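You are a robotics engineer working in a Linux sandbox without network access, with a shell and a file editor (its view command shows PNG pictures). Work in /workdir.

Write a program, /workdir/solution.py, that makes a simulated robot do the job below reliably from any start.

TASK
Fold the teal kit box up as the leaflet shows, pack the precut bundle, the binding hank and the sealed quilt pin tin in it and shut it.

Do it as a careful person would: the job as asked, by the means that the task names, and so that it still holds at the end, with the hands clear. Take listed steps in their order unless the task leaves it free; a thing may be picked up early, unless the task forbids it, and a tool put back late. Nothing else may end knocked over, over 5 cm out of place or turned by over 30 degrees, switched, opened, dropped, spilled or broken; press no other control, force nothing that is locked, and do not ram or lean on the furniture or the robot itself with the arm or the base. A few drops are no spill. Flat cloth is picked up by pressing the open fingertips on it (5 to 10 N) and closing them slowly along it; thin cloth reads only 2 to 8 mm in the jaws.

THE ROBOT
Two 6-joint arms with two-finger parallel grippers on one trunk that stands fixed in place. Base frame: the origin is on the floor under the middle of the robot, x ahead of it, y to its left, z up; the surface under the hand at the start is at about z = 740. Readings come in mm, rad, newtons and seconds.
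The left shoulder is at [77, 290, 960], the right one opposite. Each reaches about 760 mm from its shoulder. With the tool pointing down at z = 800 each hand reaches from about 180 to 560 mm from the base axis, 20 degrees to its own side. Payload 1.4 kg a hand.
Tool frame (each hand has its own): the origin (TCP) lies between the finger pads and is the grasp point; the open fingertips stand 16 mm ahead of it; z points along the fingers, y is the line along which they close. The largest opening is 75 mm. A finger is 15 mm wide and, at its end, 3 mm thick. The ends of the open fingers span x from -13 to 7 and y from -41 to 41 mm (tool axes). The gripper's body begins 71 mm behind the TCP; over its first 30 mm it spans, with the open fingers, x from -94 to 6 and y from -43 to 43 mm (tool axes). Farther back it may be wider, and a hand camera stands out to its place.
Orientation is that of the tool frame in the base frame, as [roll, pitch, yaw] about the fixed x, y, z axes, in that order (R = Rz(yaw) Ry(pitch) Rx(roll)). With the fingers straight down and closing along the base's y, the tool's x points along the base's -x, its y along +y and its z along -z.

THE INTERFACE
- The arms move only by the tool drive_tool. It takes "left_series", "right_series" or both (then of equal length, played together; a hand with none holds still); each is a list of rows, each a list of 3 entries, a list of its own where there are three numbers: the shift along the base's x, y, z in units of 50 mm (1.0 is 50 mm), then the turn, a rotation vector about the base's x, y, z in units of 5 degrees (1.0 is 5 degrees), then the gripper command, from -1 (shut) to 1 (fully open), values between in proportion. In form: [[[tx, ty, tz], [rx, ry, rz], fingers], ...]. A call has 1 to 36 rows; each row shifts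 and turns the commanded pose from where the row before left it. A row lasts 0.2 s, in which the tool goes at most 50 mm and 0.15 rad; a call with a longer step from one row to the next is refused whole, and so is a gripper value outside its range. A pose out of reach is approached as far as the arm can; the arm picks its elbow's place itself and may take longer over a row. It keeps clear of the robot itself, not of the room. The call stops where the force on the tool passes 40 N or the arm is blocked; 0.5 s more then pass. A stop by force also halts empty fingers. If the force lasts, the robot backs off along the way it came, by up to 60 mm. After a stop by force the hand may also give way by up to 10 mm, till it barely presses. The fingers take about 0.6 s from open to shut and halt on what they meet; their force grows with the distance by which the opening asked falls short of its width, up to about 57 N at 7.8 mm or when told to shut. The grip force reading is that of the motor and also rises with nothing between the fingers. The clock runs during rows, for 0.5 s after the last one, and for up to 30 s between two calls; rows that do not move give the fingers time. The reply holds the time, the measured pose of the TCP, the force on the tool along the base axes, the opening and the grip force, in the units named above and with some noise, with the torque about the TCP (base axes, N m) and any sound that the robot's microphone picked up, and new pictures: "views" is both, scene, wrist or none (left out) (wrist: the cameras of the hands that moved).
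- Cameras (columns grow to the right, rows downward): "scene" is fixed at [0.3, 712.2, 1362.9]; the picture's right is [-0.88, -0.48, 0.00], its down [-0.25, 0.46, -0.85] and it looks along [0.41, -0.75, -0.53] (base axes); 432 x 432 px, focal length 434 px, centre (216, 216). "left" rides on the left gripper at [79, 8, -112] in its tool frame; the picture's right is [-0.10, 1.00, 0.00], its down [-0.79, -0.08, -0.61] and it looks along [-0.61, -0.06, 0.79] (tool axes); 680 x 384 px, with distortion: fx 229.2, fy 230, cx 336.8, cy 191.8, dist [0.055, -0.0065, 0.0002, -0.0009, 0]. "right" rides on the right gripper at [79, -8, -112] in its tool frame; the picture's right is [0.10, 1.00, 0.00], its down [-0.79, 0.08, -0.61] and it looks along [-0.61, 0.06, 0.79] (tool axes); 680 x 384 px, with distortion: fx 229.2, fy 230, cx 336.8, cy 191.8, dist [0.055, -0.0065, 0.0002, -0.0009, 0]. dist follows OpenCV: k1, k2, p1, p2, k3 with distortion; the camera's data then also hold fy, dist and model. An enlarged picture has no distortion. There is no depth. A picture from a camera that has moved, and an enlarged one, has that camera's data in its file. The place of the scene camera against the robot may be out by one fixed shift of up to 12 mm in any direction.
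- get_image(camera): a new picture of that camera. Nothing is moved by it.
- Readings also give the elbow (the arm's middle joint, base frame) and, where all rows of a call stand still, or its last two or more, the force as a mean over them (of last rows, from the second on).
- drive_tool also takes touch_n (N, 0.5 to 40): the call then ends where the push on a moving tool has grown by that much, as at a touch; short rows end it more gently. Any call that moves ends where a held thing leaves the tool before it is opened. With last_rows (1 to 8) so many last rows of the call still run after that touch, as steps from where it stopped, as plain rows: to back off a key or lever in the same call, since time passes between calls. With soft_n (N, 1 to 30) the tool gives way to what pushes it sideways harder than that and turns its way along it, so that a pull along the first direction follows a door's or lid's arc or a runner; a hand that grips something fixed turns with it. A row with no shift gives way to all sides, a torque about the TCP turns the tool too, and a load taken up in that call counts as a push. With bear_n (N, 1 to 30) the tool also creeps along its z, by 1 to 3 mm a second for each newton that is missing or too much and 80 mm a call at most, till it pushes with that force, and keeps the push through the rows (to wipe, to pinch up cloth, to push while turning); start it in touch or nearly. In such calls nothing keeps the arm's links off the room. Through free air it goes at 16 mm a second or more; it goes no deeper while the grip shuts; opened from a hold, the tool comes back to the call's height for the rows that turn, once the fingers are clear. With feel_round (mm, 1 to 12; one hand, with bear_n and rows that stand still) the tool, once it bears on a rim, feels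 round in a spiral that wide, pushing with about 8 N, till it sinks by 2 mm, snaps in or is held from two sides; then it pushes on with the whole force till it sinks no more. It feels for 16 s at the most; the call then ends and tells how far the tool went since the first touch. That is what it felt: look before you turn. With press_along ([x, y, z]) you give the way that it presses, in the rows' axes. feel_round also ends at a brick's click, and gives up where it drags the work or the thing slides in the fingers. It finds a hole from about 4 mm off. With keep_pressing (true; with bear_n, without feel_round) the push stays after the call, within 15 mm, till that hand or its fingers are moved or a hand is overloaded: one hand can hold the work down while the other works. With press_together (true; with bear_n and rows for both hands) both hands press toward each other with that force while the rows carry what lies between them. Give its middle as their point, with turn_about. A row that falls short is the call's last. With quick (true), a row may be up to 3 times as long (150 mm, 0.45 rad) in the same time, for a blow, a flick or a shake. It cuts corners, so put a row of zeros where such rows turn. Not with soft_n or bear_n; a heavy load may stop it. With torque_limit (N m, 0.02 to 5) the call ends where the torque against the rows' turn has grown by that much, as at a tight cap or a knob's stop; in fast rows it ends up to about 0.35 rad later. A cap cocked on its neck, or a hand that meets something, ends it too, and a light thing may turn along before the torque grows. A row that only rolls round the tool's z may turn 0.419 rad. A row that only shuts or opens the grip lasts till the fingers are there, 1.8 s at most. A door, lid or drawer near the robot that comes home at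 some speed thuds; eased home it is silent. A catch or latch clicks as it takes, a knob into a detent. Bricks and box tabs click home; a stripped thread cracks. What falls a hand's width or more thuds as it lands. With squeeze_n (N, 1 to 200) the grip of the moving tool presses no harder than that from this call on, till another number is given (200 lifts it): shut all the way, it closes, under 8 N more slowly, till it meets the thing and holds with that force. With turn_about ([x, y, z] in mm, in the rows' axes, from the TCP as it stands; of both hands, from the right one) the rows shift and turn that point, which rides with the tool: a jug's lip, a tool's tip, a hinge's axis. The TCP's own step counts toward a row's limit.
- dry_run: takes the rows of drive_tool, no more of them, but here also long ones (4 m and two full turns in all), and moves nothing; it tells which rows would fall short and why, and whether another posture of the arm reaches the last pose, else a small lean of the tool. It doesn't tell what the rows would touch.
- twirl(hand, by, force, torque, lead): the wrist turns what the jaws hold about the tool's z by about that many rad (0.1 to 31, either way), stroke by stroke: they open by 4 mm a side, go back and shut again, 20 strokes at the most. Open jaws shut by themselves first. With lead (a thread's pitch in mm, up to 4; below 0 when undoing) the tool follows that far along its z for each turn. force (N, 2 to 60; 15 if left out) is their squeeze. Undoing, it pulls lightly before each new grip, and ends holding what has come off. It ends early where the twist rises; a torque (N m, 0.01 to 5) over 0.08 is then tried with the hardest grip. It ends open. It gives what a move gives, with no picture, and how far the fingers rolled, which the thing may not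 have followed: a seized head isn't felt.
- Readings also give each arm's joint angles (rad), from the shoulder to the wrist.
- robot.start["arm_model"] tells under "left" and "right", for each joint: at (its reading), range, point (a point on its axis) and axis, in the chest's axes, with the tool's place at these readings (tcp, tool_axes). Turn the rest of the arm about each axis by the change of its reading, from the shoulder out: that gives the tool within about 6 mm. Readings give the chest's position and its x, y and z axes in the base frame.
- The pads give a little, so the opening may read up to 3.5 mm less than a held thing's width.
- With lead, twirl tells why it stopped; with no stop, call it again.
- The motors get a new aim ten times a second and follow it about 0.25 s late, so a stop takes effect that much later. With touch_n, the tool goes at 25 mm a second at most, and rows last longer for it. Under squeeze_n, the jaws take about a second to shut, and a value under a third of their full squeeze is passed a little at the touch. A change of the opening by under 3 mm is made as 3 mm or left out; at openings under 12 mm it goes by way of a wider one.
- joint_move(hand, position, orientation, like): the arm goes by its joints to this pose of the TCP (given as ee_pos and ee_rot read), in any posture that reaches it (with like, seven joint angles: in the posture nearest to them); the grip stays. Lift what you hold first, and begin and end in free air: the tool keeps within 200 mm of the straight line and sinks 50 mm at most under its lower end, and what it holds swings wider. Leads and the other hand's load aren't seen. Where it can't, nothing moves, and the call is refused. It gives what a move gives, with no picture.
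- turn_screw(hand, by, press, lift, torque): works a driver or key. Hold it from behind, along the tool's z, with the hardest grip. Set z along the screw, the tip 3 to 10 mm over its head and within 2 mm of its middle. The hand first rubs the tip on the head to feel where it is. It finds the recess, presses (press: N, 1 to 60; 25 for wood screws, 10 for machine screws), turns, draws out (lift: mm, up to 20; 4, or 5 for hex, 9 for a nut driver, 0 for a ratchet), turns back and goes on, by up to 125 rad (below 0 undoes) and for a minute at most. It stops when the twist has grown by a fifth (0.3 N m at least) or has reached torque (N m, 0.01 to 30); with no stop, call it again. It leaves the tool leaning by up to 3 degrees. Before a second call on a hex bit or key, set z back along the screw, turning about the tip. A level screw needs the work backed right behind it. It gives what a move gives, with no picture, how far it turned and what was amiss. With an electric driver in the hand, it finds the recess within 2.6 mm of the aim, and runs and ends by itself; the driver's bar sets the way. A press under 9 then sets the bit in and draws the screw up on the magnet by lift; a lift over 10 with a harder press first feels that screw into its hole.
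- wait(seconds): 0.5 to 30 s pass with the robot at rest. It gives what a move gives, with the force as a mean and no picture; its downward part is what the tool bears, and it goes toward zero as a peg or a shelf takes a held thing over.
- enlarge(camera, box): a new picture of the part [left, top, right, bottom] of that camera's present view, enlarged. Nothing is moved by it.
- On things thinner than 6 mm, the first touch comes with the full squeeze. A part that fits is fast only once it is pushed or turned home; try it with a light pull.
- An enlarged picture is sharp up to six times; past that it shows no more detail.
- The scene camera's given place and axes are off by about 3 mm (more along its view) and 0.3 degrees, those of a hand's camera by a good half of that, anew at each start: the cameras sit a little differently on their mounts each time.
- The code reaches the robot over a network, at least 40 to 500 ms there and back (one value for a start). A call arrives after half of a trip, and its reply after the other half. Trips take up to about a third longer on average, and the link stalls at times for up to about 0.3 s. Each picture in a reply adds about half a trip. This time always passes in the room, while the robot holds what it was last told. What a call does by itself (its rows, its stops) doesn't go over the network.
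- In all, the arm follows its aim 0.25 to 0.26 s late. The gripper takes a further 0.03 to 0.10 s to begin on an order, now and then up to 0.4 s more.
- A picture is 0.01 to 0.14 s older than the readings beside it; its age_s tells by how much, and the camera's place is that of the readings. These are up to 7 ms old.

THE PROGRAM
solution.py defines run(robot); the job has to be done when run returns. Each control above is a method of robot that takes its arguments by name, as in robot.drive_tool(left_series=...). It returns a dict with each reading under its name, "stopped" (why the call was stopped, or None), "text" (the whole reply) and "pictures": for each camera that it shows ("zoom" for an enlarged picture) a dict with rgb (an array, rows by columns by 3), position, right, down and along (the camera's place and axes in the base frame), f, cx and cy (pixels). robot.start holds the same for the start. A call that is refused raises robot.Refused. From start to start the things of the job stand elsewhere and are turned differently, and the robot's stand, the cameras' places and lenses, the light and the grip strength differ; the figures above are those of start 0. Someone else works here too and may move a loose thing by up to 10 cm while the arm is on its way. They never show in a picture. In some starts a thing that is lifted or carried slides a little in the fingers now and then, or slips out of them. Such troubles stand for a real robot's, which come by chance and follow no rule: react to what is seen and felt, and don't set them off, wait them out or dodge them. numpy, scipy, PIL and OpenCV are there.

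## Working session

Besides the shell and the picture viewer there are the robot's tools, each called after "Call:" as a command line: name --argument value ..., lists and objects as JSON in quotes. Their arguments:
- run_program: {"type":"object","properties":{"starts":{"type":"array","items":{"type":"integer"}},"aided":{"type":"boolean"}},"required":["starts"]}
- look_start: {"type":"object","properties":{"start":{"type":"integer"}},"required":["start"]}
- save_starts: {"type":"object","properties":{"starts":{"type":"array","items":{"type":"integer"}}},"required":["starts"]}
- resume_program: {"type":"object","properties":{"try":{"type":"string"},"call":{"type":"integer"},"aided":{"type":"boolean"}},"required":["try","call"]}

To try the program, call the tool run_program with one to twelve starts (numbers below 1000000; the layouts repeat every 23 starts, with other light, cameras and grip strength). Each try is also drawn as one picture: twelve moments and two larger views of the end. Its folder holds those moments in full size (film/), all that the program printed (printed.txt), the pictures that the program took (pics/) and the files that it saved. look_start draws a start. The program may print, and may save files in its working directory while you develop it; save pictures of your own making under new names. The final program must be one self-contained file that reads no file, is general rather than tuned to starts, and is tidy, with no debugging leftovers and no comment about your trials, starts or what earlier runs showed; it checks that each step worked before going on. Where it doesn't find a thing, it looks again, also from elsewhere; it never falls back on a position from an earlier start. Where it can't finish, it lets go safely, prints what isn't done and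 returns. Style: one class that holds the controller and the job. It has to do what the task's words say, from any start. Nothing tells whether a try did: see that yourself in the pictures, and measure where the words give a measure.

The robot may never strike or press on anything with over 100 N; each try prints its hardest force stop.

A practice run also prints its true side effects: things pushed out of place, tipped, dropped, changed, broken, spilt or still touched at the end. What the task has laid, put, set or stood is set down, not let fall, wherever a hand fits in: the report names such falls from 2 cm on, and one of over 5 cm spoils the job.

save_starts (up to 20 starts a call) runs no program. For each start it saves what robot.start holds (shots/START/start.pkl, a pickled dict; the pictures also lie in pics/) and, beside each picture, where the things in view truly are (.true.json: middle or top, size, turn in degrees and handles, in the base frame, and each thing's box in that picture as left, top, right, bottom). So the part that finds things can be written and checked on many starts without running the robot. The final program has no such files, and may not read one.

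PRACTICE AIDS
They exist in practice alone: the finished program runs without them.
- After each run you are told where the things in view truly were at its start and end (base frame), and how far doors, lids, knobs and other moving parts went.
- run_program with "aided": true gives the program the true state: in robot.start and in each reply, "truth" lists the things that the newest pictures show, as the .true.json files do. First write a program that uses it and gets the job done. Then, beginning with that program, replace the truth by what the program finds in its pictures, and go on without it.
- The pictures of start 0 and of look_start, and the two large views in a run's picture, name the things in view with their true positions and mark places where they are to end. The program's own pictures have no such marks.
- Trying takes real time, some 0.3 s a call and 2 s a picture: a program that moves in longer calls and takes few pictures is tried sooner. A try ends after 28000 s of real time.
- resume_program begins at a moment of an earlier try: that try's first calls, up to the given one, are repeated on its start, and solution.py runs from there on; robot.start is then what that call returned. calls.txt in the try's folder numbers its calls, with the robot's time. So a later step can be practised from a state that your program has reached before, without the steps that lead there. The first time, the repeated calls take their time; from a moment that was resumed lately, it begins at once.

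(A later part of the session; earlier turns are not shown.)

```bash
cd /workdir && cat src/a_head.py src/b_arm.py
```

```text
"""Folds the teal kit box, packs the bundle, the hank and the tin in it and shuts it.

Lengths are in mm and forces in N. The box frame lies on the table under the middle of the base panel,
with x along the width of the box (to the right, seen from its front) and y toward the lid.
"""
from collections import namedtuple
from contextlib import suppress

import cv2
import numpy as np
from scipy.optimize import least_squares
from scipy.spatial.transform import Rotation

TABLE = 740.0
UP = np.array([0.0, 0.0, 1.0])
SIDE = {'left': 1, 'right': -1}
OTHER = {'left': 'right', 'right': 'left'}
TIP = np.array([0.0, 0.0, 16.0])
DOWN = np.diag([-1.0, 1.0, -1.0])
LIMITS = np.array([[-2.583, 3.019], [-1.535, 2.059], [0.65, 3.054], [-1.535, 1.535], [0.035, 3.106], [-2.059, 2.059]])
JOINT_STIFFNESS = np.array([80, 80, 80, 10, 10, 10]) * 1000.0
JOINT_LAG = np.array([0.009, 0.023, 0.015, 0.010, 0.015, 0.013])
BACKLASH = np.array([0.003, 0.001, 0.0, 0.0, 0.002, 0.002])
BIAS_DOUBT = np.repeat([0.06, 12, 0.012, 1.5, 0.003], [6, 3, 1, 3, 3])  # joint zeros, shift, scale, camera place and turn
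LEVER = np.array([450, 450, 350, 260, 200, 130])  # roughly how far a hand moves for a radian of each joint
MOST_WIND = 0.155  # rad between a joint and its command; with more the arm counts as blocked
CREASE_STIFFNESS = 0.025  # N mm per degree and per mm of crease

Aim = namedtuple('Aim', 'tip axes gap force')
Panel = namedtuple('Panel', 'parent hinge axis outline')
View = namedtuple('View', 'camera rgb teal hidden place axes focal centre')


class Setback(Exception):
    """A step did not go as planned."""


def vec(*values):
    return np.array(values, float)


def unit(v):
    return np.asarray(v, float) / np.linalg.norm(v)


def turn(axis, angle):
    """Rotation matrices about x (0), y (1) or z (2); the angle may be an array."""
    c, s = np.cos(angle), np.sin(angle)
    i, j = (axis + 1) % 3, (axis + 2) % 3
    out = np.zeros(np.shape(angle) + (3, 3))
    out[..., axis, axis] = 1
    out[..., i, i] = out[..., j, j] = c
    out[..., j, i], out[..., i, j] = s, -s
    return out


def spin(rotation_vector):
    return Rotation.from_rotvec(rotation_vector).as_matrix()


def twist(axes, reference):
    """The rotation vector that takes reference to axes."""
    return Rotation.from_matrix(axes @ np.swapaxes(reference, -1, -2)).as_rotvec()


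def wrap(degrees, period=360):
    return (degrees + period / 2) % period - period / 2


def leaning(heading, lean, roll=0):
    """Tool axes: the fingers point toward heading, lean degrees off plumb; at roll 0 the camera trails."""
    return turn(2, np.radians(heading)) @ turn(1, -np.radians(lean)) @ turn(2, np.radians(roll)) @ DOWN


def sided(side, point, axes):
    """A point and tool axes that are given for the left half of the box, mirrored for the right half."""
    s = SIDE[side]
    return vec(s, 1, 1) * point, np.diag([s, 1, 1]) @ axes @ np.diag([1, s, 1])


def die_cut():
    """The panels of the blank, each with its crease and its outline (anticlockwise) as it lies flat."""
    def both(half):
        return np.array(half + [(-x, y) for x, y in half[::-1]])

    def flipped(outline, sx, sy=1):
        return (np.array(outline) * (sx, sy))[::sx * sy]

    ear = [(95, 61.8), (145.3, 61.8), (149.3, 66.2), (149.3, 99), (124.3, 112.7), (95, 114.7)]
    wing = [(87, 119.5), (97.5, 121.7), (107.5, 129), (120.5, 145), (135.7, 167.5), (135.7, 207), (87, 224)]
    outer = [(98.2, -59), (104, -60.3), (156.4, -60.3), (156.4, 60.3), (104, 60.3), (98.2, 59)]
    top = [(156.4, -56), (163.1, -56), (163.1, 56), (156.4, 56)]
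    inner = [(163.1, -56), (219, -53.3), (219, 53.3), (163.1, 56)]
    panels = {
        'base': Panel(None, None, None, both([(98.2, -59), (98.2, 59)])),
        'front': Panel('base', (0, -59), (-1, 0),
                       both([(4, -107.3), (8.6, -110.6), (10.5, -116.5), (95.5, -116.5), (95.5, -59)])),
        'back': Panel('base', (0, 59), (1, 0), both([(95.3, 59), (95.3, 117.2)])),
        'lid': Panel('back', (0, 117.2), (1, 0), both([(87.3, 117.2), (87.3, 231.7)])),
        'tuck': Panel('lid', (0, 231.7), (1, 0),
                      both([(82.5, 231.7), (82.5, 261), (80.8, 269.4), (76, 276.6), (69, 281.3), (60.5, 283)]))}
    for side, sx in (('left', -1), ('right', 1)):
        for name, parent, x, outline, sy in (
                ('front ear', 'front', 95, ear, -1), ('back ear', 'back', 95, ear, 1), ('wing', 'lid', 87, wing, 1),
                ('outer', 'base', 98.2, outer, 1), ('top', f'{side} outer', 156.4, top, 1),
                ('inner', f'{side} top', 163.1, inner, 1)):
            panels[f'{side} {name}'] = Panel(parent, (sx * x, 0), (0, -sx), flipped(outline, sx, sy))
    return panels


def rim_points(step=5):
    """Points along the outline of every panel: the panel's number, x, y and the outward normal."""
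    rows = []
    for number, panel in enumerate(PANELS.values()):
        for a, b in zip(panel.outline, np.roll(panel.outline, -1, 0)):
            count, way = max(1, round(np.linalg.norm(b - a) / step)), unit(b - a)
            rows += [(number, *(a + (b - a) * (i + 0.5) / count), way[1], -way[0]) for i in range(count)]
    return np.array(rows)


def project(view, points):
    """Pixels and depths of points."""
    local = (points - view.place) @ view.axes
    return view.centre + view.focal * local[..., :2] / np.maximum(local[..., 2:], 1), local[..., 2]


def sample(image, pixels, outside=0):
    pixels = np.clip(pixels, -9, 9000).astype(np.float32).reshape(len(pixels), -1, 2)
    return cv2.remap(image, pixels, None, cv2.INTER_LINEAR, borderValue=outside).squeeze()


def nudged(view, change):
    """A view whose camera is shifted and then turned about its own place."""
    return view._replace(place=view.place + change[:3], axes=spin(change[3:]) @ view.axes)


PANELS = die_cut()
RIM = rim_points()


class KitBoxPacker:
    def __init__(self, robot):
        self.robot = robot
        self.reading = robot.start
        self.lead = {hand: np.zeros(6) for hand in SIDE}
        self.command = {hand: self.joints(hand) for hand in SIDE}
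        self.target = {hand: self.joints(hand) for hand in SIDE}
        self.gap = {hand: self.reading[hand + '_gripper_width'] for hand in SIDE}
        self.force = {hand: np.zeros(3) for hand in SIDE}
        self.lag = {hand: np.array([-JOINT_LAG, JOINT_LAG]) for hand in SIDE}
        self.bias = {hand: np.zeros(len(BIAS_DOUBT)) for hand in SIDE}
        self.mounts = {hand: self.mount(hand) for hand in SIDE}
        self.box = None
        self.fold = {name: 0.0 for name in PANELS if name != 'base'}
        self.random = np.random.default_rng(0)

    # ---------------------------------------------------------------- kinematics

    @staticmethod
    def chain(hand, q):
        """Joint places, joint axes, TCP and tool axes of the nominal arm; q may be a stack."""
        s = SIDE[hand]
        q = np.moveaxis(np.asarray(q), -1, 0)
        frame = turn(2, -s * q[0])
        place = vec(60, 300 * s, 960) + 0 * frame[..., 0]
        places, axes = [place], [-s * frame[..., 2]]
        for link, axis, sign, angle in (((20, 0, 0), 1, 1, q[1] - np.pi / 2), ((264, 0, 0), 1, 1, q[2] - np.pi / 2),
                                        ((60, 0, -245), 1, 1, q[3]), ((0, 0, -74), 0, s, q[4] - np.pi / 2),
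                                        ((0, 0, 0), 2, s, q[5])):
            place = place + frame @ link
            places.append(place)
            axes.append(sign * frame[..., axis])
            frame = frame @ turn(axis, sign * angle)
        return np.stack(places, -2), np.stack(axes, -2), place + frame @ (-44.1, 0, -166.3), frame @ DOWN

    def forward(self, hand, q, bias=None):
        """Where the fingertips truly are at these joint readings, and the tool axes."""
        bias = self.bias[hand] if bias is None else bias
        _, _, tcp, axes = self.chain(hand, q + bias[:6])
        return tcp + bias[6:9] + bias[9] * (tcp - (400, 0, 800)) + axes @ TIP, axes

    def inverse(self, hand, tip, axes):
        """The joint readings for a fingertip pose, or None where the arm does not reach it."""
        s, bias = SIDE[hand], self.bias[hand]
        tcp = tip - axes @ TIP - bias[6:9]
        wrist = tcp - bias[9] * (tcp - (400, 0, 800)) - axes @ (44.1, 0, 166.3) - (60, 300 * s, 960)
        heading = np.arctan2(wrist[1], wrist[0])
        m = turn(2, -heading) @ axes @ DOWN
        pitch = np.arctan2(m[0, 2], m[2, 2])
        out, up = np.hypot(*wrist[:2]) - 20 + 74 * np.sin(pitch), wrist[2] + 74 * np.cos(pitch)
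        upper, fore = 264, np.hypot(60, 245)
        bend = (out ** 2 + up ** 2 - upper ** 2 - fore ** 2) / (2 * upper * fore)
        if abs(bend) > 0.995:
            return None
        bend = np.arccos(bend)
        shoulder = np.pi / 2 - np.arctan2(up, out) - np.arctan2(fore * np.sin(bend), upper + fore * np.cos(bend))
        elbow = np.pi / 2 + bend - np.arctan2(245, 60)
        q = vec(-s * heading, shoulder, elbow, pitch - shoulder - elbow + np.pi,
                np.pi / 2 - s * np.arcsin(np.clip(m[1, 2], -1, 1)), s * np.arctan2(m[1, 0], m[1, 1])) - bias[:6]
        return q if self.joint_room(q) > 0.03 else None

    @staticmethod
    def joint_room(q):
        return -1 if q is None else min((q - LIMITS[:, 0]).min(), (LIMITS[:, 1] - q).min())

    def reach(self, hand, aim):
        q = self.inverse(hand, aim.tip, aim.axes)
        if q is None:
            raise Setback(f'the {hand} hand does not reach {aim.tip.round()}')
        return q

    def jacobian(self, hand, q):
        places, axes, tcp, tool = self.chain(hand, q + self.bias[hand][:6])
        return np.cross(axes, tcp + tool @ TIP - places)

    def compliance(self, hand):
        """How far the fingertips give way, in mm per N."""
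        jacobian = self.jacobian(hand, self.target[hand])
        return jacobian.T @ (jacobian / JOINT_STIFFNESS[:, None])

    def joints(self, hand):
        return np.delete(np.array(self.reading[hand + '_joint angles'], float), 2) - BACKLASH * np.sign(self.lead[hand])

    def tip(self, hand):
        return self.forward(hand, self.joints(hand))[0]

    def aimed(self, hand, shift=0.0, **changes):
        """The present aim of a hand, shifted or otherwise changed."""
        tip, axes = self.forward(hand, self.target[hand])
        return Aim(tip + shift, axes, self.gap[hand], self.force[hand])._replace(**changes)

    # ---------------------------------------------------------------- motion

    def call(self, tool, **arguments):
        reply = getattr(self.robot, tool)(**arguments)
        if 'left_joint angles' in reply:
            self.reading = reply
        return reply

    def motor_aims(self, hand, path, free):
        """Joint commands for a path of (joints, gap, force), leading by the joints' friction and by the force."""
        def loaded(q, force):
            wind = self.jacobian(hand, q) @ force / JOINT_STIFFNESS
            return q + wind / max(1, (np.abs(wind) / (MOST_WIND - JOINT_LAG)).max())

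        start = self.joints(hand) if free else loaded(self.target[hand], self.force[hand])
        wanted = np.array([start] + [loaded(q, force) for q, _, force in path])
        commands, heading = wanted[1:].copy(), np.zeros(6, int)
        if free:
            self.lead[hand] = np.clip(self.command[hand] - start, *self.lag[hand])
        for j in range(6):
            way = np.sign(np.diff(wanted[:, j]))
            cuts = [0] + [i for i in range(1, len(way)) if way[i] != way[i - 1]] + [len(way)]
            for a, b in zip(cuts, cuts[1:]):
                run = wanted[b, j] - wanted[a, j]
                if abs(run) > (0.0015 if j < 3 else 0.003):
                    heading[j] = np.sign(run)
                    self.lead[hand][j] = self.lag[hand][int(run > 0), j]
                commands[a:b, j] += self.lead[hand][j]
        return np.clip(commands, LIMITS[:, 0] + 0.005, LIMITS[:, 1] - 0.005), heading

    def play(self, paths, free=False, **options):
        """Drives paths of (joints, gap, force) of equal length; free moves also teach the joints' friction."""
        plans = {hand: self.motor_aims(hand, path, free) for hand, path in paths.items()}
        rows, states = {hand: [] for hand in paths}, {hand: [] for hand in paths}
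        now = {hand: self.command[hand] for hand in paths}
        for i in range(len(next(iter(paths.values())))):
            ends = {hand: self.chain(hand, np.array([now[hand], plans[hand][0][i]]))[2:] for hand in paths}
            parts = 1 + int(max(max(np.linalg.norm(p[1] - p[0]) / 45, np.linalg.norm(twist(r[1], r[0])) / 0.135)
                                for p, r in ends.values()))
            for hand, path in paths.items():
                steps = np.linspace(now[hand], plans[hand][0][i], parts + 1)
                _, _, tcp, axes = self.chain(hand, steps)
                for k in range(parts):
                    rows[hand].append([((tcp[k + 1] - tcp[k]) / 50).tolist(),
                                       (np.degrees(twist(axes[k + 1], axes[k])) / 5).tolist(),
                                       float(np.clip(path[i][1] / 37.5 - 1, -1, 1))])
                    states[hand].append((steps[k + 1], *path[i]))
                now[hand] = steps[-1]
        count = len(next(iter(rows.values())))
        for a in range(0, count, 36):
            reply = self.call('drive_tool', **{f'{hand}_series': rows[hand][a:a + 36] for hand in rows}, **options)
            for hand in rows:
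                self.command[hand], self.target[hand], self.gap[hand], self.force[hand] = states[hand][:a + 36][-1]
            if reply['stopped'] or 'out of reach' in reply['text']:
                self.resume_after_stop(rows)
                raise Setback(f'a move was cut short ({reply["stopped"] or "out of reach"})')
        if free:
            for hand, (_, heading) in plans.items():
                trail = self.command[hand] - self.joints(hand)
                for j in np.flatnonzero(heading):
                    lag = self.lag[hand][(heading[j] + 1) // 2]
                    lag[j] += 0.5 * np.clip(trail[j] - lag[j], -0.012, 0.012)

    def resume_after_stop(self, hands):
        for hand in hands:
            self.force[hand], self.lead[hand] = np.zeros(3), np.zeros(6)
            self.command[hand], self.target[hand] = self.joints(hand), self.joints(hand)

    def move(self, speed=80, free=False, **ways):
        """Straight moves through the aims given for either hand or both; other arguments go to drive_tool."""
        options = {key: ways.pop(key) for key in list(ways) if key not in SIDE}
        ways = {hand: [self.aimed(hand)] + (way if isinstance(way, list) else [way]) for hand, way in ways.items()}
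        paths = {hand: [] for hand in ways}
        for k in range(len(next(iter(ways.values()))) - 1):
            legs = {hand: (way[k], way[k + 1], twist(way[k + 1].axes, way[k].axes)) for hand, way in ways.items()}
            count = 1 + int(max(max(np.linalg.norm(b.tip - a.tip) / (0.2 * speed), np.linalg.norm(swing) / 0.1,
                                    np.linalg.norm(b.force - a.force) / 4) for a, b, swing in legs.values()))
            for hand, (a, b, swing) in legs.items():
                for t in np.arange(1, count + 1) / count:
                    q = self.reach(hand, a._replace(tip=a.tip + t * (b.tip - a.tip), axes=spin(t * swing) @ a.axes))
                    paths[hand].append((q, a.gap + t * (b.gap - a.gap), a.force + t * (b.force - a.force)))
        self.play(paths, free, **options)

    def grip(self, hand, gap, squeeze=20):
        """Opens or shuts the fingers on the spot and gives the opening that they come to."""
        row = [[0, 0, 0], [0, 0, 0], gap / 37.5 - 1]
        self.gap[hand] = gap
        return self.call('drive_tool', **{f'{hand}_series': [row, row]}, squeeze_n=squeeze)[hand + '_gripper_width']

    def settle(self, hand, within=1.2):
        """Takes out what is left of the lag of a hand that is in free air."""
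        for _ in range(2):
            if np.linalg.norm(self.tip(hand) - self.aimed(hand).tip) > within:
                self.move(free=True, **{hand: self.aimed(hand)})

    def push_along(self, hand, stations, most=6.0, speed=60, within=2.5):
        """Follows aims that each carry an expected force, and adds to it where the hand falls behind."""
        extra, offset = 0.0, np.zeros(3)
        for aim in stations + stations[-1:] * 3:
            way = unit(aim.force)
            self.move(speed, **{hand: aim._replace(tip=aim.tip + offset, force=aim.force + extra * way)})
            error, give = aim.tip - self.tip(hand), self.compliance(hand) @ way
            self.trace(hand, aim, extra, offset)
            if aim is stations[-1] and abs(error @ way) < within:
                break
            more = error @ way / (way @ give)
            extra = np.clip(extra + 0.8 * more, -0.9 * np.linalg.norm(aim.force), most)
            offset = np.clip(offset + 0.6 * (error - more * give), -10, 10)

    # ---------------------------------------------------------------- the box and the room

    def box_frame(self, box=None):
        x, y, yaw = self.box if box is None else box
        return vec(x, y, TABLE), turn(2, np.radians(yaw))

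    def panel_frames(self, folds=None):
        """For each panel the rotation and shift that take its flat outline to its place in the box frame."""
        angles, frames = self.fold | (folds or {}), {'base': (np.eye(3), np.zeros(3))}
        for name, panel in list(PANELS.items())[1:]:
            about = int(panel.axis[0] == 0)
            swing, hinge = turn(about, panel.axis[about] * np.radians(angles[name])), vec(*panel.hinge, 1.5)
            axes, shift = frames[panel.parent]
            frames[name] = axes @ swing, axes @ (hinge - swing @ hinge) + shift
        return frames

    def on_panel(self, name, point, folds=None):
        """A point of the flat blank, and the inner face's normal there, in the box frame."""
        axes, shift = self.panel_frames(folds)[name]
        return axes @ point + shift, axes[:, 2]

    def aim(self, point, axes, gap=0.0, force=(0, 0, 0)):
        """An aim given in the box frame."""
        origin, frame = self.box_frame()
        return Aim(origin + frame @ point, frame @ axes, gap, frame @ np.array(force, float))

    def in_box(self, point):
        origin, frame = self.box_frame()
        return (point - origin) @ frame

    def spheres(self, hand, q, gap):
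        """Spheres that cover a hand and its arm, for a stack of joint readings: centres and radii."""
        cover = [(x, y, -91, 22) for x in (-82, -48, -15) for y in (-25, 0, 25)]
        cover += [(-44, 0, -125, 32), (-44, 0, -160, 32), (-44, 0, -195, 34), (79, 0, -128, 23)]
        cover += [(x, 0, -135, 14) for x in (0, 25, 50)]
        for x, z, radius in ((0, -4, 5), (-4, -15, 9), (-2, -30, 8), (-20, -28, 8), (-2, -46, 10), (-22, -46, 12),
                             (-42, -46, 8), (-3, -63, 12), (-30, -64, 12), (-58, -62, 10), (-78, -66, 8), (-96, -70, 8)):
            cover += [(x, s * (gap / 2 + radius / 2), z, radius) for s in (1, -1)]
        cover = np.array(cover, float)
        tip, axes = self.forward(hand, q)
        places, joint_axes = self.chain(hand, q + self.bias[hand][:6])[:2]
        motor = places[:, 4] + 68 * SIDE[hand] * joint_axes[:, 4]
        forearm = places[:, 3] - places[:, 2]
        elbow = places[:, 2] + 0.05 * forearm - 0.2 * np.cross(joint_axes[:, 2], forearm)
        along = np.linspace(0, 1, 7)[:, None]
        links = [a[:, None] * (1 - part) + b[:, None] * part for a, b, part in (
            (places[:, 1], places[:, 2], along), (elbow, places[:, 3], along),
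            (places[:, 3], places[:, 4], along[::3]), (places[:, 3], motor, along[2::2]))]
        return (np.concatenate([tip[:, None] + cover[:, :3] @ np.swapaxes(axes, 1, 2)] + links, 1),
                np.r_[cover[:, 3], np.repeat([44, 38, 35, 40], [7, 7, 3, 3])])

    def clearances(self, hand, q, gap):
        """For a stack of joint readings, each sphere's room to the box, to the furniture and to the other arm."""
        centres, radii = self.spheres(hand, q, gap)
        x, y, z = np.moveaxis(centres, -1, 0)
        stand = np.maximum(690 - x, z - 1100)
        pole = np.hypot(x, y) - 90
        platform = np.maximum(x - 170, z - 900)
        furniture = np.minimum.reduce([z - TABLE - 18, stand, pole, np.where(radii == 44, 99, platform)])
        card = np.full(x.shape, 200.0)
        if self.box is not None:
            local = self.in_box(centres)
            for name, (axes, shift) in self.panel_frames().items():
                outline = PANELS[name].outline
                flat = (local - shift) @ axes
                beyond = np.maximum(np.maximum(vec(*outline.min(0), 0) - flat, flat - vec(*outline.max(0), 3)), 0)
                card = np.minimum(card, np.linalg.norm(beyond, axis=-1))
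        other, sizes = self.spheres(OTHER[hand], self.target[OTHER[hand]][None], self.gap[OTHER[hand]])
        squares = (centres ** 2).sum(-1)[..., None] + (other[0] ** 2).sum(-1) - 2 * centres @ other[0].T
        arm = (np.sqrt(np.maximum(squares, 0)) - sizes).min(-1) - 22
        return np.stack([card, furniture, arm], 1) - radii

    def way_out(self, hand, q, gap):
        """Small steps that lead from a posture into free air."""
        steps = [q]
        while len(steps) < 30 and self.clearances(hand, steps[-1][None], gap).min() < 24:
            tries = steps[-1:]
            for size in (1, 0.3):
                tries = tries[0] - steps[-1] + size * 5 * self.random.normal(size=(70, 6)) / LEVER
                tries = steps[-1] + tries * 12 / np.linalg.norm(tries * LEVER, axis=1)[:, None]
                tries = np.clip(tries, LIMITS[:, 0] + 0.04, LIMITS[:, 1] - 0.04)
                tries = tries[np.argsort(np.exp(-self.clearances(hand, tries, gap) / 7).sum((1, 2)))]
            steps.append(tries[0])
        return steps

    def route(self, hand, goal, gap):
        """A short joint path to the goal that keeps clear of everything."""
        def sampled(corners, step):
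            return np.concatenate([np.linspace(a, b, 2 + int(np.linalg.norm((b - a) * LEVER) / step))[1:]
                                   for a, b in zip(corners, corners[1:])])

        def is_clear(*corners):
            ends = [(q, self.clearances(hand, q[None], gap).min(2) - 1) for q in (corners[0], corners[-1])]
            for step in (70, 14):
                q = sampled(corners, step)
                needs = [room + 0.1 * np.linalg.norm((q - end) * LEVER, axis=1)[:, None] for end, room in ends]
                if (self.clearances(hand, q, gap).min(2) < np.minimum(np.minimum(*needs), 14)).any():
                    return False
            return True

        if is_clear(self.target[hand], goal):
            return sampled([self.target[hand], goal], 42)
        out, back = self.way_out(hand, self.target[hand], gap), self.way_out(hand, goal, gap)[::-1]
        places = self.random.uniform((240, -50, 830), (520, 400, 1040), (200, 3)) * (1, SIDE[hand], 1)
        stops = [self.inverse(hand, place, self.natural(hand, place, *self.random.uniform((0, -90), (55, 90)))) for place in places]
        stops = [q for q in stops if q is not None]
        detours = [[]] + [[q] for q in stops] + [[a, b] for a in stops[:25] for b in stops[25:50]]
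        detours.sort(key=lambda via: np.linalg.norm(np.diff([out[-1], *via, back[0]], axis=0) * LEVER, axis=1).sum())
        for via in detours:
            if is_clear(out[-1], *via, back[0]):
                return sampled([*out[:-1:2], out[-1], *via, *back[:-1:2], goal], 42)
        raise Setback(f'no clear way for the {hand} hand')

    def travel(self, hand, aim):
        """Goes to an aim in free air round whatever is in the way."""
        path = self.route(hand, self.reach(hand, aim), max(aim.gap, self.gap[hand]))
        self.play({hand: [(q, aim.gap, np.zeros(3)) for q in [*path, path[-1], path[-1]]]}, free=True)

    @staticmethod
    def natural(hand, point, lean, roll=0):
        """Tool axes that point away from the hand's own shoulder."""
        return leaning(np.degrees(np.arctan2(point[1] - 300 * SIDE[hand], point[0] - 60)), lean, roll)

    def park(self, hand):
        """Takes a hand to its own side, from where its camera overlooks the table."""
        self.travel(hand, Aim(vec(330, 300 * SIDE[hand], 920), leaning(-50 * SIDE[hand], 0), 0.0, np.zeros(3)))

    def approach(self, hand, aim, way=25.0):
        """Comes to an aim in free air along the fingers."""
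        aim = aim._replace(force=np.zeros(3))
        self.travel(hand, aim._replace(tip=aim.tip - way * aim.axes[:, 2]))
        self.move(50, free=True, **{hand: aim})
        self.settle(hand)

    def back_out(self, hand, way=35.0):
        self.withdraw(hand, -way * self.aimed(hand).axes[:, 2] @ self.box_frame()[1])

    def withdraw(self, hand, shift, **changes):
        """Lets the force go and moves off by a shift in the box frame."""
        here = self.tip(hand) - self.aimed(hand).tip
        slack = dict(force=np.zeros(3), **changes)
        self.move(**{hand: [self.aimed(hand, here, **slack), self.aimed(hand, here + self.box_frame()[1] @ shift, **slack)]})
```

```bash
cd /workdir && cat src/c_see.py src/d_fold.py
```

```text
    # ---------------------------------------------------------------- seeing the card

    def mount(self, hand):
        """The place and axes of a hand's camera from its fingertips, as the robot gives them."""
        picture = (self.robot.start.get('pictures') or {}).get(hand) or self.call('get_image', camera=hand)['pictures'][hand]
        tool = Rotation.from_euler('xyz', self.reading[hand + '_ee_rot']).as_matrix()
        axes = np.column_stack([picture[key] for key in ('right', 'down', 'along')])
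        return (np.array(picture['position']) - self.reading[hand + '_ee_pos']) @ tool - TIP, tool.T @ axes

    def camera_pose(self, hand, q, bias=None):
        bias = self.bias[hand] if bias is None else bias
        tip, tool = self.forward(hand, q, bias)
        return tip + tool @ (self.mounts[hand][0] + bias[10:13]), tool @ spin(bias[13:]) @ self.mounts[hand][1]

    def see(self, *cameras):
        views = []
        for camera in cameras:
            for _ in range(4):
                before = [self.joints(hand) for hand in SIDE if hand == camera]
                picture = self.call('get_image', camera=camera)['pictures'][camera]
                if not before or np.abs(self.joints(camera) - before[0]).max() < 0.0025:
                    break
                self.call('wait', seconds=0.5)
            views.append(self.view(camera, picture))
        return views

    def view(self, camera, picture):
        """A picture without distortion, with how teal each pixel is and which ones the arms hide."""
        rgb, focal, centre = picture['rgb'], picture['f'], vec(picture['cx'], picture['cy']) - 0.5
        hidden = np.zeros(rgb.shape[:2], np.uint8)
        if picture.get('dist') is not None:
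            ideal = np.array([[focal, 0, centre[0]], [0, focal, centre[1]], [0, 0, 1]])
            lens = ideal + np.diag([0, picture['fy'] - focal, 0])
            rgb, inside = (cv2.undistort(image, lens, np.array(picture['dist'], float), None, ideal) for image in (rgb, hidden + 9))
            hidden = cv2.dilate((inside < 9).astype(np.uint8), np.ones((5, 5)))
        if camera in SIDE:
            place, axes = self.camera_pose(camera, self.joints(camera))
        else:
            place, axes = np.array(picture['position']), np.column_stack([picture[key] for key in ('right', 'down', 'along')])
        red, green, blue = np.moveaxis(cv2.GaussianBlur(rgb.astype(np.float32), (0, 0), 0.6), -1, 0)
        teal = (np.minimum(green, 1.15 * blue) - red) / (green + 25)
        view = View(camera, rgb, teal, hidden, place, axes, focal, centre)
        hidden[self.arms_in(view, {hand: self.joints(hand) for hand in SIDE}) & (teal < 0.2)] = 1
        return view

    def arms_in(self, view, postures):
        arms = np.zeros(view.teal.shape, np.uint8)
        for hand, q in postures.items():
            centres, radii = self.spheres(hand, q[None], self.gap[hand])
            for pixel, depth, radius in zip(*project(view, centres[0]), radii + (6 if hand == view.camera else 14)):
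                if depth > 1.3 * radius and np.abs(pixel).max() < 3000:
                    cv2.circle(arms, tuple(pixel.astype(int).tolist()), int(view.focal * radius / depth), 1, -1)
        return arms > 0

    def placed_panels(self, box, folds):
        """Rotations and shifts, stacked, that take the flat panels to their places in the base frame."""
        origin, frame = self.box_frame(box)
        axes, shifts = map(np.array, zip(*self.panel_frames(folds).values()))
        return frame @ axes, origin + shifts @ frame.T

    @staticmethod
    def faces_seen(view, axes, shifts):
        """For each panel the height in the flat blank of the face that is turned to the camera."""
        return 3.0 * (np.einsum('ij,ij->i', view.place - shifts, axes[..., 2]) > 1.5)

    def silhouette(self, view, axes, shifts, scale=1):
        mask = np.zeros([size // scale for size in view.teal.shape], np.uint8)
        for panel, turned, shift, face in zip(PANELS.values(), axes, shifts, self.faces_seen(view, axes, shifts)):
            corners = panel.outline @ turned[:, :2].T + shift + face * turned[:, 2]
            depth = (corners - view.place) @ view.axes[:, 2] - 15
            if depth.min() < 0:
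                cut = [[a] * bool(da > 0) + [a + (b - a) * da / (da - db)] * bool(da * db < 0)
                       for a, b, da, db in zip(corners, np.roll(corners, -1, 0), depth, np.roll(depth, -1) + 1e-9)]
                corners = np.array(sum(cut, []))
            if len(corners):
                pixels = (project(view, corners)[0] + 0.5) / scale - 0.5
                cv2.fillPoly(mask, [np.round(pixels * 8).astype(np.int32)], 1, shift=3)
        return mask

    def match_rim(self, view, axes, shifts, span):
        """Finds the teal's edge within span pixels of the model's silhouette.

        Gives the panel and flat point of each match, its pixel and the edge's normal there.
        """
        panel = RIM[:, 0].astype(int)
        flat = np.column_stack([RIM[:, 1:3], self.faces_seen(view, axes, shifts)[panel]])
        steps = flat, flat + RIM[:, [4, 3, 3]] * (-1, 1, 0), flat + RIM[:, [3, 4, 4]] * (1, 1, 0)
        (pixel, depth), (ahead, _), (beyond, _) = (
            project(view, np.einsum('nij,nj->ni', axes[panel], points) + shifts[panel]) for points in steps)
        normal = (ahead - pixel)[:, ::-1] * (1, -1)
        normal *= (np.sign(((beyond - pixel) * normal).sum(1)) / (np.linalg.norm(normal, axis=1) + 1e-9))[:, None]

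        def across(image, offsets, outside=0):
            return sample(image, pixel[:, None] + normal[:, None] * offsets[:, None], outside)

        covered = across(self.silhouette(view, axes, shifts), vec(2, 3.5, 5)).any(1)
        offsets = np.arange(-span - 1, span + 1.1, 0.25)
        profile = across(view.teal, offsets, np.nan)
        drop = np.nan_to_num(profile[:, :-8] - profile[:, 8:]) * (across(view.hidden, offsets[4:-4], 1) == 0)
        best = np.argmax(drop * np.exp(-0.5 * (offsets[4:-4] / span) ** 2), 1)
        good = (depth > 30) & ~covered & (drop[np.arange(len(best)), best] > 0.11) & (across(view.hidden, vec(-2, 2), 1) == 0).all(1)
        return panel[good], flat[good], (pixel + normal * offsets[4:-4][best, None])[good], normal[good]

    def fit(self, views, doubts, box_doubt=(8, 8, 3), camera_doubt=2.5, spans=(12, 7, 4, 3)):
        """Fits the box's pose, the creases named in doubts and the cameras' poses to the teal's edges.

        Doubts are in mm and degrees. Gives the pose, the creases, the views as corrected and the misfits.
        """
        camera_doubts = np.repeat([camera_doubt, camera_doubt / 300], 3)
        scale = np.concatenate([box_doubt, list(doubts.values())] + [camera_doubts] * len(views))
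        first = 3 + len(doubts)

        def unpack(x):
            x = x * scale
            return (self.box + x[:3], {name: self.fold[name] + change for name, change in zip(doubts, x[3:])},
                    [nudged(view, change) for view, change in zip(views, x[first:].reshape(-1, 6))])

        def misfits(x):
            box, folds, cameras = unpack(x)
            axes, shifts = self.placed_panels(box, folds)
            return np.concatenate([
                ((project(view, np.einsum('nij,nj->ni', axes[panel], flat) + shifts[panel])[0] - pixel) * normal).sum(1)
                for view, (panel, flat, pixel, normal) in zip(cameras, matches)])

        x = np.zeros(len(scale))
        for span in spans:
            box, folds, cameras = unpack(x)
            matches = [self.match_rim(view, *self.placed_panels(box, folds), span) for view in cameras]
            here = misfits(x)
            slopes = np.column_stack([(misfits(x + 1e-3 * step) - here) / 1e-3 for step in np.eye(len(x))])
            change = np.zeros(len(x))
            for width in span * vec(1, 0.5, 0.25, 0.17, 0.17):
                weighted = slopes.T / (1 + ((here + slopes @ change) / width) ** 2) / (0.5 * span) ** 2
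                change = -np.linalg.solve(weighted @ slopes + np.eye(len(x)), weighted @ here + x)
            x = x + change
        spread = np.sqrt(np.diag(np.linalg.inv(weighted @ slopes + np.eye(len(x))))) * scale
        return *unpack(x), misfits(x), spread

    @staticmethod
    def evidence(view):
        """For each pixel: 1 where it shows the card, -1 where it does not and 0 where that is unknown."""
        return np.clip((view.teal - 0.17) / 0.06, -1, 1) * (view.hidden == 0)

    def search(self, views, doubts, box_doubt):
        """Tries out poses and creases, one at a time, for the silhouette that covers the teal best."""
        shrunk = [cv2.resize(self.evidence(view), None, fx=0.25, fy=0.25, interpolation=cv2.INTER_AREA) for view in views]
        start, scale = np.r_[self.box, [self.fold[name] for name in doubts]], np.r_[box_doubt, list(doubts.values())]

        def cover(x):
            placed = self.placed_panels(x[:3], dict(zip(doubts, x[3:])))
            return sum((self.silhouette(view, *placed, 4) * image).sum() for view, image in zip(views, shrunk)) \
                - 2 * (((x - start) / scale) ** 2).sum()

        x = start
        for share in (3, 2, 1, 0.5):
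            for step in np.diag(scale)[np.argsort(-np.r_[0, 0, 0, scale[3:]], kind='stable')]:
                count = 1 + 2 * int(max(3, share * step.sum() / 4))
                x = max((x + t * step for t in np.linspace(-share, share, count)), key=cover)
        self.box = x[:3]
        self.fold.update(zip(doubts, x[3:]))

    def find_blank(self, views):
        """Slides and turns the flat blank's shape over the teal as it lies on the table."""
        cell, half = 5, 60
        grid = np.stack(np.meshgrid(np.arange(-30, 1000, cell), np.arange(-650, 650, cell), TABLE + 3.0), -1)[:, :, 0]
        teal = 0
        for view in views:
            pixel, depth = project(view, grid)
            teal = teal + sample(self.evidence(view), pixel) * (depth > 30)
        found = []
        for yaw in range(-180, 180, 4):
            shape = np.zeros((2 * half + 1,) * 2, np.float32)
            for panel in PANELS.values():
                cv2.fillPoly(shape, [np.round(panel.outline @ turn(2, np.radians(yaw))[:2, :2].T / cell + half).astype(np.int32)], 1)
            _, score, _, (column, row) = cv2.minMaxLoc(cv2.matchTemplate(teal.astype(np.float32), shape, cv2.TM_CCORR))
            found.append((score / shape.sum(), *grid[row + half, column + half, :2], yaw))
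        if max(found)[0] < 0.3:
            raise Setback('the blank is not to be seen')
        self.box = np.array(max(found)[1:])

    def survey_poses(self, hand, count):
        """Postures of an arm, as unlike as may be, in which its camera sees the blank from near by."""
        middle, options = self.aim(vec(0, 50, 0), DOWN).tip, []
        for _ in range(4000):
            tip = self.random.uniform((280, -100, 815), (590, 240, 890)) * (1, SIDE[hand], 1)
            axes = turn(2, self.random.uniform(-1.3, 1.3)) @ self.natural(hand, tip, *self.random.uniform((0, -100), (58, 100)))
            sight = unit(middle - tip - axes @ self.mounts[hand][0])
            if sight @ axes @ self.mounts[hand][1] @ unit((0, -0.2, 1)) > 0.88 and sight[2] < -0.55:
                q = self.inverse(hand, tip, axes)
                if self.joint_room(q) > 0.12 and self.clearances(hand, q[None], 0).min() > 35:
                    options.append(q)
        poses = sorted(options, key=lambda q: self.camera_pose(hand, q)[1][2, 2])[:1]
        while 0 < len(poses) < count:
            poses.append(max(options, key=lambda q: min(np.linalg.norm((q - p) * (3, 3, 3, 1.5, 1.5, 1)) for p in poses)))
        return poses[:1] + sorted(poses[1:], key=lambda q: q[5])

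    def calibrate(self):
        """Learns how each arm's true pose differs from its readings, from pictures of the flat blank."""
        guess, sightings = self.box.copy(), {hand: [] for hand in SIDE}
        scale = np.r_[7, 7, 1, BIAS_DOUBT, BIAS_DOUBT]

        def misfits(x):
            origin, frame = self.box_frame(guess + x[:3] * scale[:3])
            rows = [np.zeros((0, 6))]
            for hand, bias in zip(SIDE, (x * scale)[3:].reshape(2, -1)):
                if sightings[hand]:
                    q, places, axes = map(np.array, zip(*sightings[hand]))
                    place, turned = self.camera_pose(hand, q, bias)
                    swing = twist(frame @ axes, turned)
                    rows.append(np.hstack([origin + places @ frame.T - place + np.cross(swing, 150 * turned[..., 2]), 200 * swing]))
            return np.concatenate(rows)

        x = np.zeros(len(scale))
        for hand in SIDE:
            for q in self.survey_poses(hand, 11):
                self.travel(hand, Aim(*self.forward(hand, q), 0.0, np.zeros(3)))
                views = self.see(hand)
                self.search(views, {}, (15, 15, 4))
                _, _, (view,), errors, spread = self.fit(views, {}, (0.01,) * 3, 25, (20, 14, 10, 7, 4, 3, 3))
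                if (np.abs(errors) < 1).sum() > max(90, 0.75 * len(errors)):
                    sightings[hand].append((self.joints(hand), self.in_box(view.place), self.box_frame()[1].T @ view.axes))
                    x = least_squares(lambda x: np.r_[misfits(x).ravel(), x], x, loss='soft_l1', f_scale=1.5, max_nfev=8).x
                    self.bias = dict(zip(SIDE, (x * scale)[3:].reshape(2, -1)))
                self.box = guess + x[:3] * scale[:3]
            self.park(hand)
        errors = np.linalg.norm(misfits(x), axis=1)
        self.log('calibrated', [len(s) for s in sightings.values()], np.sort(errors), self.box, self.bias)
        if min(map(len, sightings.values())) < 6 or np.percentile(errors, 80) > 5:
            raise Setback('the pictures of the blank do not agree')

    def viewpoints(self, hand, point, count):
        """Postures of an arm, picked at random, in which its camera has a point in view ahead of the fingers."""
        options = []
        for _ in range(150 * count):
            heading, dip, roll, far = self.random.uniform((-180, 28, -110, 230), (180, 85, 110, 400))
            sight = leaning(heading, 90 - dip, roll)
            axes = sight @ turn(1, np.radians(18))
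            q = self.inverse(hand, point - far * sight[:, 2] - axes @ self.mounts[hand][0], axes)
            if self.joint_room(q) > 0.12 and self.clearances(hand, q[None], self.gap[hand]).min() > 50:
                options.append(q)
            if len(options) == count:
                break
        return options

    def take_stand(self, hand, doubts, box_doubt, earlier):
        """Moves a hand to where its picture will tell most about the box, beyond what earlier views tell."""
        placed = self.placed_panels(self.box, {})
        middles = [axes[:, :2] @ panel.outline.mean(0) + shift
                   for (name, panel), axes, shift in zip(PANELS.items(), *placed) if name == 'base' or name in doubts]

        def imagined(q):
            view = View(hand, None, np.zeros((340, 620)), None, *self.camera_pose(hand, q), 229, vec(310, 170))
            return view._replace(teal=self.silhouette(view, *placed).astype(np.float32),
                                 hidden=self.arms_in(view, self.target | {hand: q}).astype(np.uint8))

        def cost(q):
            spread = self.fit(earlier + [imagined(q)], doubts, box_doubt, 1.5, (4,))[-1]
            return np.log(spread ** 2 + 1).sum() + np.linalg.norm((q - self.target[hand]) * LEVER) / 800

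        for q in sorted(self.viewpoints(hand, np.mean(middles, 0), 24), key=cost)[:3]:
            with suppress(Setback):
                self.travel(hand, Aim(*self.forward(hand, q), self.gap[hand], np.zeros(3)))
                return [imagined(q)]
        return []

    def inspect(self, *hands, box=(8, 8, 4), doubts=None):
        """Looks at the box with free hands, from well chosen places."""
        earlier = []
        for hand in hands:
            earlier += self.take_stand(hand, doubts or {}, box, earlier)
        return self.look(*hands, box=box, doubts=doubts)

    def look(self, *cameras, box=(6, 6, 2), doubts=None):
        """Brings the pose of the box and its creases up to date; doubts says how far off they may be."""
        views, doubts = self.see(*cameras), doubts or {}
        self.search(views, {name: doubt for name, doubt in doubts.items() if doubt > 4}, box)
        self.box, folds, views, errors, spread = self.fit(views, doubts, box, 1.5, (8, 5, 3, 3))
        self.fold.update(folds)
        self.log('  seen', len(errors), (np.abs(errors) < 1).mean().round(2), spread[:3 + len(doubts)])
        return views

    # ---------------------------------------------------------------- handling the card

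    def hold(self, hand, point, axes, gap=0.0, force=14.0, brace=(0, 0)):
        """Pins the blank to the table with the fingertips, pushing partly along the fingers to spare the wrist."""
        push = force * (0.25 * axes[:, 2] * (1, 1, 0) - UP) + vec(*brace, 0)
        self.travel(hand, self.aim(vec(*point, 22), axes, gap))
        self.move(40, **{hand: [self.aim(vec(*point, 5), axes, gap), self.aim(vec(*point, 3), axes, gap, -4 * UP),
                                self.aim(vec(*point, 3), axes, gap, push)]})

    def drag(self, shift, swing, reach=95):
        """One stroke of both hands on the flat blank; it follows by about half of the fingers' way."""
        ways = {}
        for hand, s in SIDE.items():
            ways[hand] = []
            for t in np.linspace(0, 1, 4 + int(abs(swing) / 10)):
                arm = turn(2, np.radians((t - 0.5) * swing)) @ vec(0, s * reach, 0)
                tip = vec(*(self.box[:2] + (t - 0.2) * shift), TABLE + 3) + arm
                ways[hand].append(Aim(tip, self.natural(hand, tip, 28), 0.0, -7 * UP))
        for hand, way in ways.items():
            self.travel(hand, way[0]._replace(tip=way[0].tip + 22 * UP, force=np.zeros(3)))
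        self.move(50, **{hand: [self.aimed(hand, -20 * UP), way[0]] for hand, way in ways.items()})
        self.move(70, **{hand: [b._replace(force=b.force + 2.5 * unit(b.tip - a.tip)) for a, b in zip(way, way[1:])]
                         for hand, way in ways.items()})
        self.move(**{hand: [self.aimed(hand, self.tip(hand) - self.aimed(hand).tip + up * UP, force=np.zeros(3))
                            for up in (0, 45)] for hand in ways})

    def slide_blank(self, goal):
        for _ in range(16):
            shift, swing = goal[:2] - self.box[:2], wrap(goal[2] - self.box[2])
            way = np.linalg.norm(shift)
            if way < 12 and abs(swing) < 4:
                return
            shift, swing = shift * min(1, 50 / way), np.clip(swing, -32, 32)
            self.drag(shift * (1.25 + 4 / max(way, 8)), swing * (1.5 + 6 / max(abs(swing), 3)))
            self.box = self.box + (*shift, swing)
            self.look('left', 'right', box=(12, 12, 6))
        raise Setback('the blank does not slide into place')

    def crease_force(self, name, angle, lever):
        """The force that holds a crease at an angle: card springs back by two fifths of its bend."""
        length = np.ptp(PANELS[name].outline @ PANELS[name].axis)
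        return max(0.3, CREASE_STIFFNESS * length * min(angle - self.fold[name], 6.6 + 0.4 * angle) / lever)

    def lift_edge(self, hand, name, point, folds, squeeze):
        """Curls a short flap up by the friction of one finger on its end, far enough to set its crease."""
        outward, point, gap = vec(np.sign(point[0]), 0, 0), vec(*point, 0), 55.0
        start = self.on_panel(name, point)[0]
        axes = turn(1, np.arcsin((start[2] + 8) / gap) * outward[0]) @ leaning(90, 3)
        edge = start * (1, 1, 0) - axes[:, 1] * np.sign(axes[:, 1] @ outward) * gap / 2
        self.travel(hand, self.aim(edge + 9 * outward + (30 + start[2]) * UP, axes, gap))
        self.move(40, free=True, **{hand: self.aim(edge + 9 * outward + 5 * UP, axes, gap)})
        self.move(20, **{hand: self.aim(edge + 8 * outward, axes, gap, -2.5 * UP)})
        self.move(15, **{hand: [self.aim(edge, axes, gap, -2 * UP - 3.3 * outward)] * 2})
        self.show(hand, 'in')
        way = []
        for t in np.linspace(0, 1, 9):
            now = {key: self.fold[key] + t * (angle - self.fold[key]) for key, angle in folds.items()}
            place, normal = self.on_panel(name, point, now)
            along = self.on_panel(name, point - outward, now)[0] - place
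            push = min(squeeze, 2.8 + 10 * t) * along + self.crease_force(name, now[name], 55) * normal
            way.append(self.aim(edge + place - start, axes, gap, push))
        for leg in (way[:3],way[3:6],way[6:]):
            self.move(25, **{hand: leg})
            self.show(hand, 'up'); self.call('get_image', camera=hand); self.angles()
        self.move(60, **{hand: way[-2:2:-2]})
        self.withdraw(hand, 18 * outward + 15 * UP)

    def arc(self, name, table, angles, inward=0.0):
        """Aims that push a panel round its crease with shut fingers.

        The table's rows give, by angle: the place along the crease, the radius and the tool's heading, lean and roll
        (as for the left half of the box).
        """
        panel, table, way = PANELS[name], np.array(table, float), []
        parent, shift = self.panel_frames()[panel.parent]
        hinge, axis = vec(*panel.hinge, 1.5), vec(*panel.axis, 0)
        for angle in angles:
            _, along, radius, *tool = (np.interp(angle, table[:, 0], column) for column in table.T)
            outward, normal = np.array([np.cross(UP, axis), UP]) @ spin(axis * np.radians(angle)).T
            force = self.crease_force(name, angle, radius) * (normal - inward * outward)
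            axes = sided('right' if name.startswith('right') else 'left', hinge, leaning(*tool))[1]
            way.append(self.aim(shift + parent @ (hinge + along * np.abs(axis) + radius * outward), axes, 0.0, parent @ force))
        return way

    def get_under(self, hand, first, offset):
        """Slides the shut fingers along the table from an offset in the box frame to the first aim of a stroke."""
        offset, first = self.box_frame()[1] @ offset, first._replace(force=np.zeros(3))
        self.travel(hand, first._replace(tip=first.tip + 1.5 * offset + 25 * UP))
        self.move(50, free=True, **{hand: first._replace(tip=first.tip + offset + 2 * UP)})
        self.settle(hand)
        self.move(40, **{hand: first._replace(force=-unit(offset))})

    def go_back(self, hand, way):
        self.move(100, **{hand: [aim._replace(force=np.zeros(3)) for aim in way[::-1]]})

    # ---------------------------------------------------------------- the folds

    def raise_lid(self):
        self.hold('right', (-20, 5), leaning(95, 28), 70, 15)
        for _ in range(5):
            if self.on_panel('left wing', vec(-135, 190, 0))[0][2] > 9:
                break
            self.lift_edge('left', 'tuck', (-45, 283), (0, 1), {'back': 18, 'lid': 33, 'tuck': 3}, (-1, 0), 24,
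                           3.0 if self.fold['lid'] < 2 else 1.8)
            self.inspect('left', doubts={'back': 2, 'lid': 6, 'tuck': 2}, box=(3, 3, 2))

    def start_front_wall(self):
        self.withdraw('right', (0, 0, 20))
        self.hold('right', (-20, -78), leaning(95, 28), 70, 15)
        table = (125, -104, 236, -12, 60, 90), (179.5, -106, 238, 0, 60, 90)
        way = [aim._replace(force=0.7 * UP) for aim in self.arc('front', table, np.linspace(179.5, 131, 8))]
        self.get_under('left', way[0], (-42, 8, 0))
        self.move(70, left=way[1:])
        self.note('tilted', 'left')
        self.go_back('left', way[1:])
        self.withdraw('left', (-60, 20, 0))
        self.withdraw('right', (0, 0, 20))
        self.fold['front'] = 12
        self.inspect('left', 'right', doubts={'front': 8, 'back': 5, 'lid': 5, 'left wing': 5})

    def start_back_wall(self):
        self.hold('right', (-20, 5), leaning(95, 28), 70, 15)
        table = (1, -106, 120, 0, 60, 90), (90, -98, 136, -18, 60, 90)
        way = self.arc('back', table, np.linspace(1, 86, 9), -0.2)
        self.get_under('left', way[0], (-42, 8, 0))
        self.push_along('left', way[1:], within=8)
        self.note('part', 'left')
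        self.go_back('left', way[3:])
        self.withdraw('left', (-60, 20, 0))
        self.fold['back'] = 32
        self.inspect('left', doubts={'back': 8, 'lid': 8, 'left wing': 8})
        self.withdraw('right', (0, 0, 20))

    def finish_back_wall(self, angle=155):
        self.hold('right', (-80, -27), leaning(92, 54, 89), force=9.5)
        self.look('left', box=(3, 3, 2))
        table = ((10, -84, 64, -20, 60, 90), (50, -76, 58, -25, 60, 90), (90, -70, 52, -25, 52, 90),
                 (120, -62, 52, -35, 36, 88), (150, -55, 52, -45, 20, 85))
        way = self.arc('back', table, np.linspace(self.fold['back'] - 14, angle - 5, 13), 0.1)
        self.get_under('left', way[0], (-50, 25, 0))
        self.push_along('left', way[1:])
        self.note('over', 'left')
        self.go_back('left', way[4:])
        self.withdraw('left', (-50, 30, 20))
        self.fold.update({'back': 83, 'left back ear': -9, 'right back ear': -9})
        self.inspect('left', doubts={'back': 20, 'lid': 8, 'left wing': 8})
        self.withdraw('right', (0, 0, 20))

    def fold_front_wall(self, angle=155):
        self.park('right')
        self.hold('left', (-28, 14), leaning(13, 28, -15), force=22, brace=(0, -2.5))
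        self.inspect('right', doubts={'front': 8}, box=(3, 3, 2))
        table = (0, 28, 48, 85, 59, -72), (150, 28, 50, 103, 59, -90)
        way = self.arc('front', table, np.linspace(3, angle - 5, 13), 0.1)
        self.get_under('right', way[0], (-3, -24, 0))
        self.note('under', 'right')
        self.push_along('right', way[1:])
        self.note('over', 'right')
        self.go_back('right', way[4:])
        self.withdraw('right', (0, -30, 20))
        self.fold.update({'front': 84, 'left front ear': -9, 'right front ear': -9})
        self.inspect('right', doubts={'front': 30})
        self.withdraw('left', (0, 0, 20))

    def shift_box(self, goal):
        """Takes the box by its front wall and slides it to a pose."""
        point, normal = self.on_panel('front', vec(-30, -91, 1.5))
        axes = turn(0, np.radians(90 - self.fold['front'])) @ leaning(0, 22)
        self.approach('left', self.aim(point, axes, 30.0), 45)
        width = self.grip('left', 0.0)
        self.log('width', width)
        start, way = self.box.copy(), []
        change = vec(*(goal[:2] - start[:2]), wrap(goal[2] - start[2]))
        for t in np.linspace(0, 1, 3 + int(abs(change[2]) / 12)):
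            self.box = start + t * change
            way.append(self.aim(point + 2 * UP, axes))
        self.move(70, left=way + [self.aim(point, axes)])
        self.grip('left', 30.0)
        self.back_out('left', 45)

    def hold_base(self, side):
        """Holds the base down for work on one side of the box, with the hand of the other side."""
        point, axes = sided(side, vec(55, -21, 0), leaning(103, 25, -9))
        self.hold(OTHER[side], point[:2], axes, force=22)

    def fold_ear(self, side, wall, angle=148):
        name = f'{side} {wall} ear'
        table = {'back': ((-35, 88, 43, 14, 42, 72), (150, 88, 43, 38, 54, 103)),
                 'front': ((-35, -88, 43, 25, 48, 8), (150, -88, 43, 1, 50, 8))}[wall]
        way = self.arc(name, table, np.linspace(self.fold[name] - 24, angle - 6, 12), 0.1)
        self.approach(side, way[0])
        self.push_along(side, way[1:], most=3)
        self.note('over', side)
        self.go_back(side, way[6:])
        self.back_out(side)
        self.fold[name] = 82

    def raise_side(self, side):
        s = SIDE[side]
        self.lift_edge(side, f'{side} inner', (-219 * s, 0), {f'{side} top': 28, f'{side} inner': 26}, 5.5)

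    def roll_side(self, side):
        def pose(x, z, tilt, gap, pitch, fx, fz):
            tilted = turn(1, -np.radians(tilt))
            point, axes = sided(side, vec(x, -3, z) + tilted[:, 0] * gap / 2, tilted @ leaning(90, pitch))
            return self.aim(point, axes, gap, (fx * SIDE[side], 0, fz))

        way = [pose(*row) for row in (
            (-206, 3, 50, 0, 30, 0.1, 0.3), (-203, 25, 50, 0, 30, 0.1, 0.4), (-192, 48, 50, 0, 30, 0.3, 0.6), (-172, 68, 50, 0, 30, 0.6, 0.6),
            (-140, 60, 50, 0, 32, 1.2, 0.8), (-116, 48, 50, 0, 36, 2.2, 0.7), (-103, 45, 50, 0, 40, 3, 0))]
        self.get_under(side, way[0], (-28 * SIDE[side], 0, 0))
        self.push_along(side, way[1:], most=3)
        self.note('up', side)
        for row in ((-103, 45, 50, 28, 44, 3.5, 0), (-103, 45, 50, 52, 44, 4, -0.5), (-103, 42, 38, 50, 44, 3.5, -1.5), (-103, 40, 27, 46, 44, 2.5, -2),
                    (-103, 36, 17, 40, 44, 1.5, -2), (-102, 33, 8, 32, 44, 0.8, -1.5), (-102, 27, 2, 22, 44, 0.3, -1)):
            self.move(40, **{side: pose(*row)})
            self.note('roll', side)
        self.move(40, **{side: pose(-105, 24, 0, 22, 44, 0, 0)})
        self.log('width', self.grip(side, 0.0, 15))
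        self.note('pinch', side)
        self.log('width', self.grip(side, 0.0, 30))
        self.note('pinch', side)
        self.grip(side, 40.0)
        self.note('open', side)
        self.back_out(side, 55)
```

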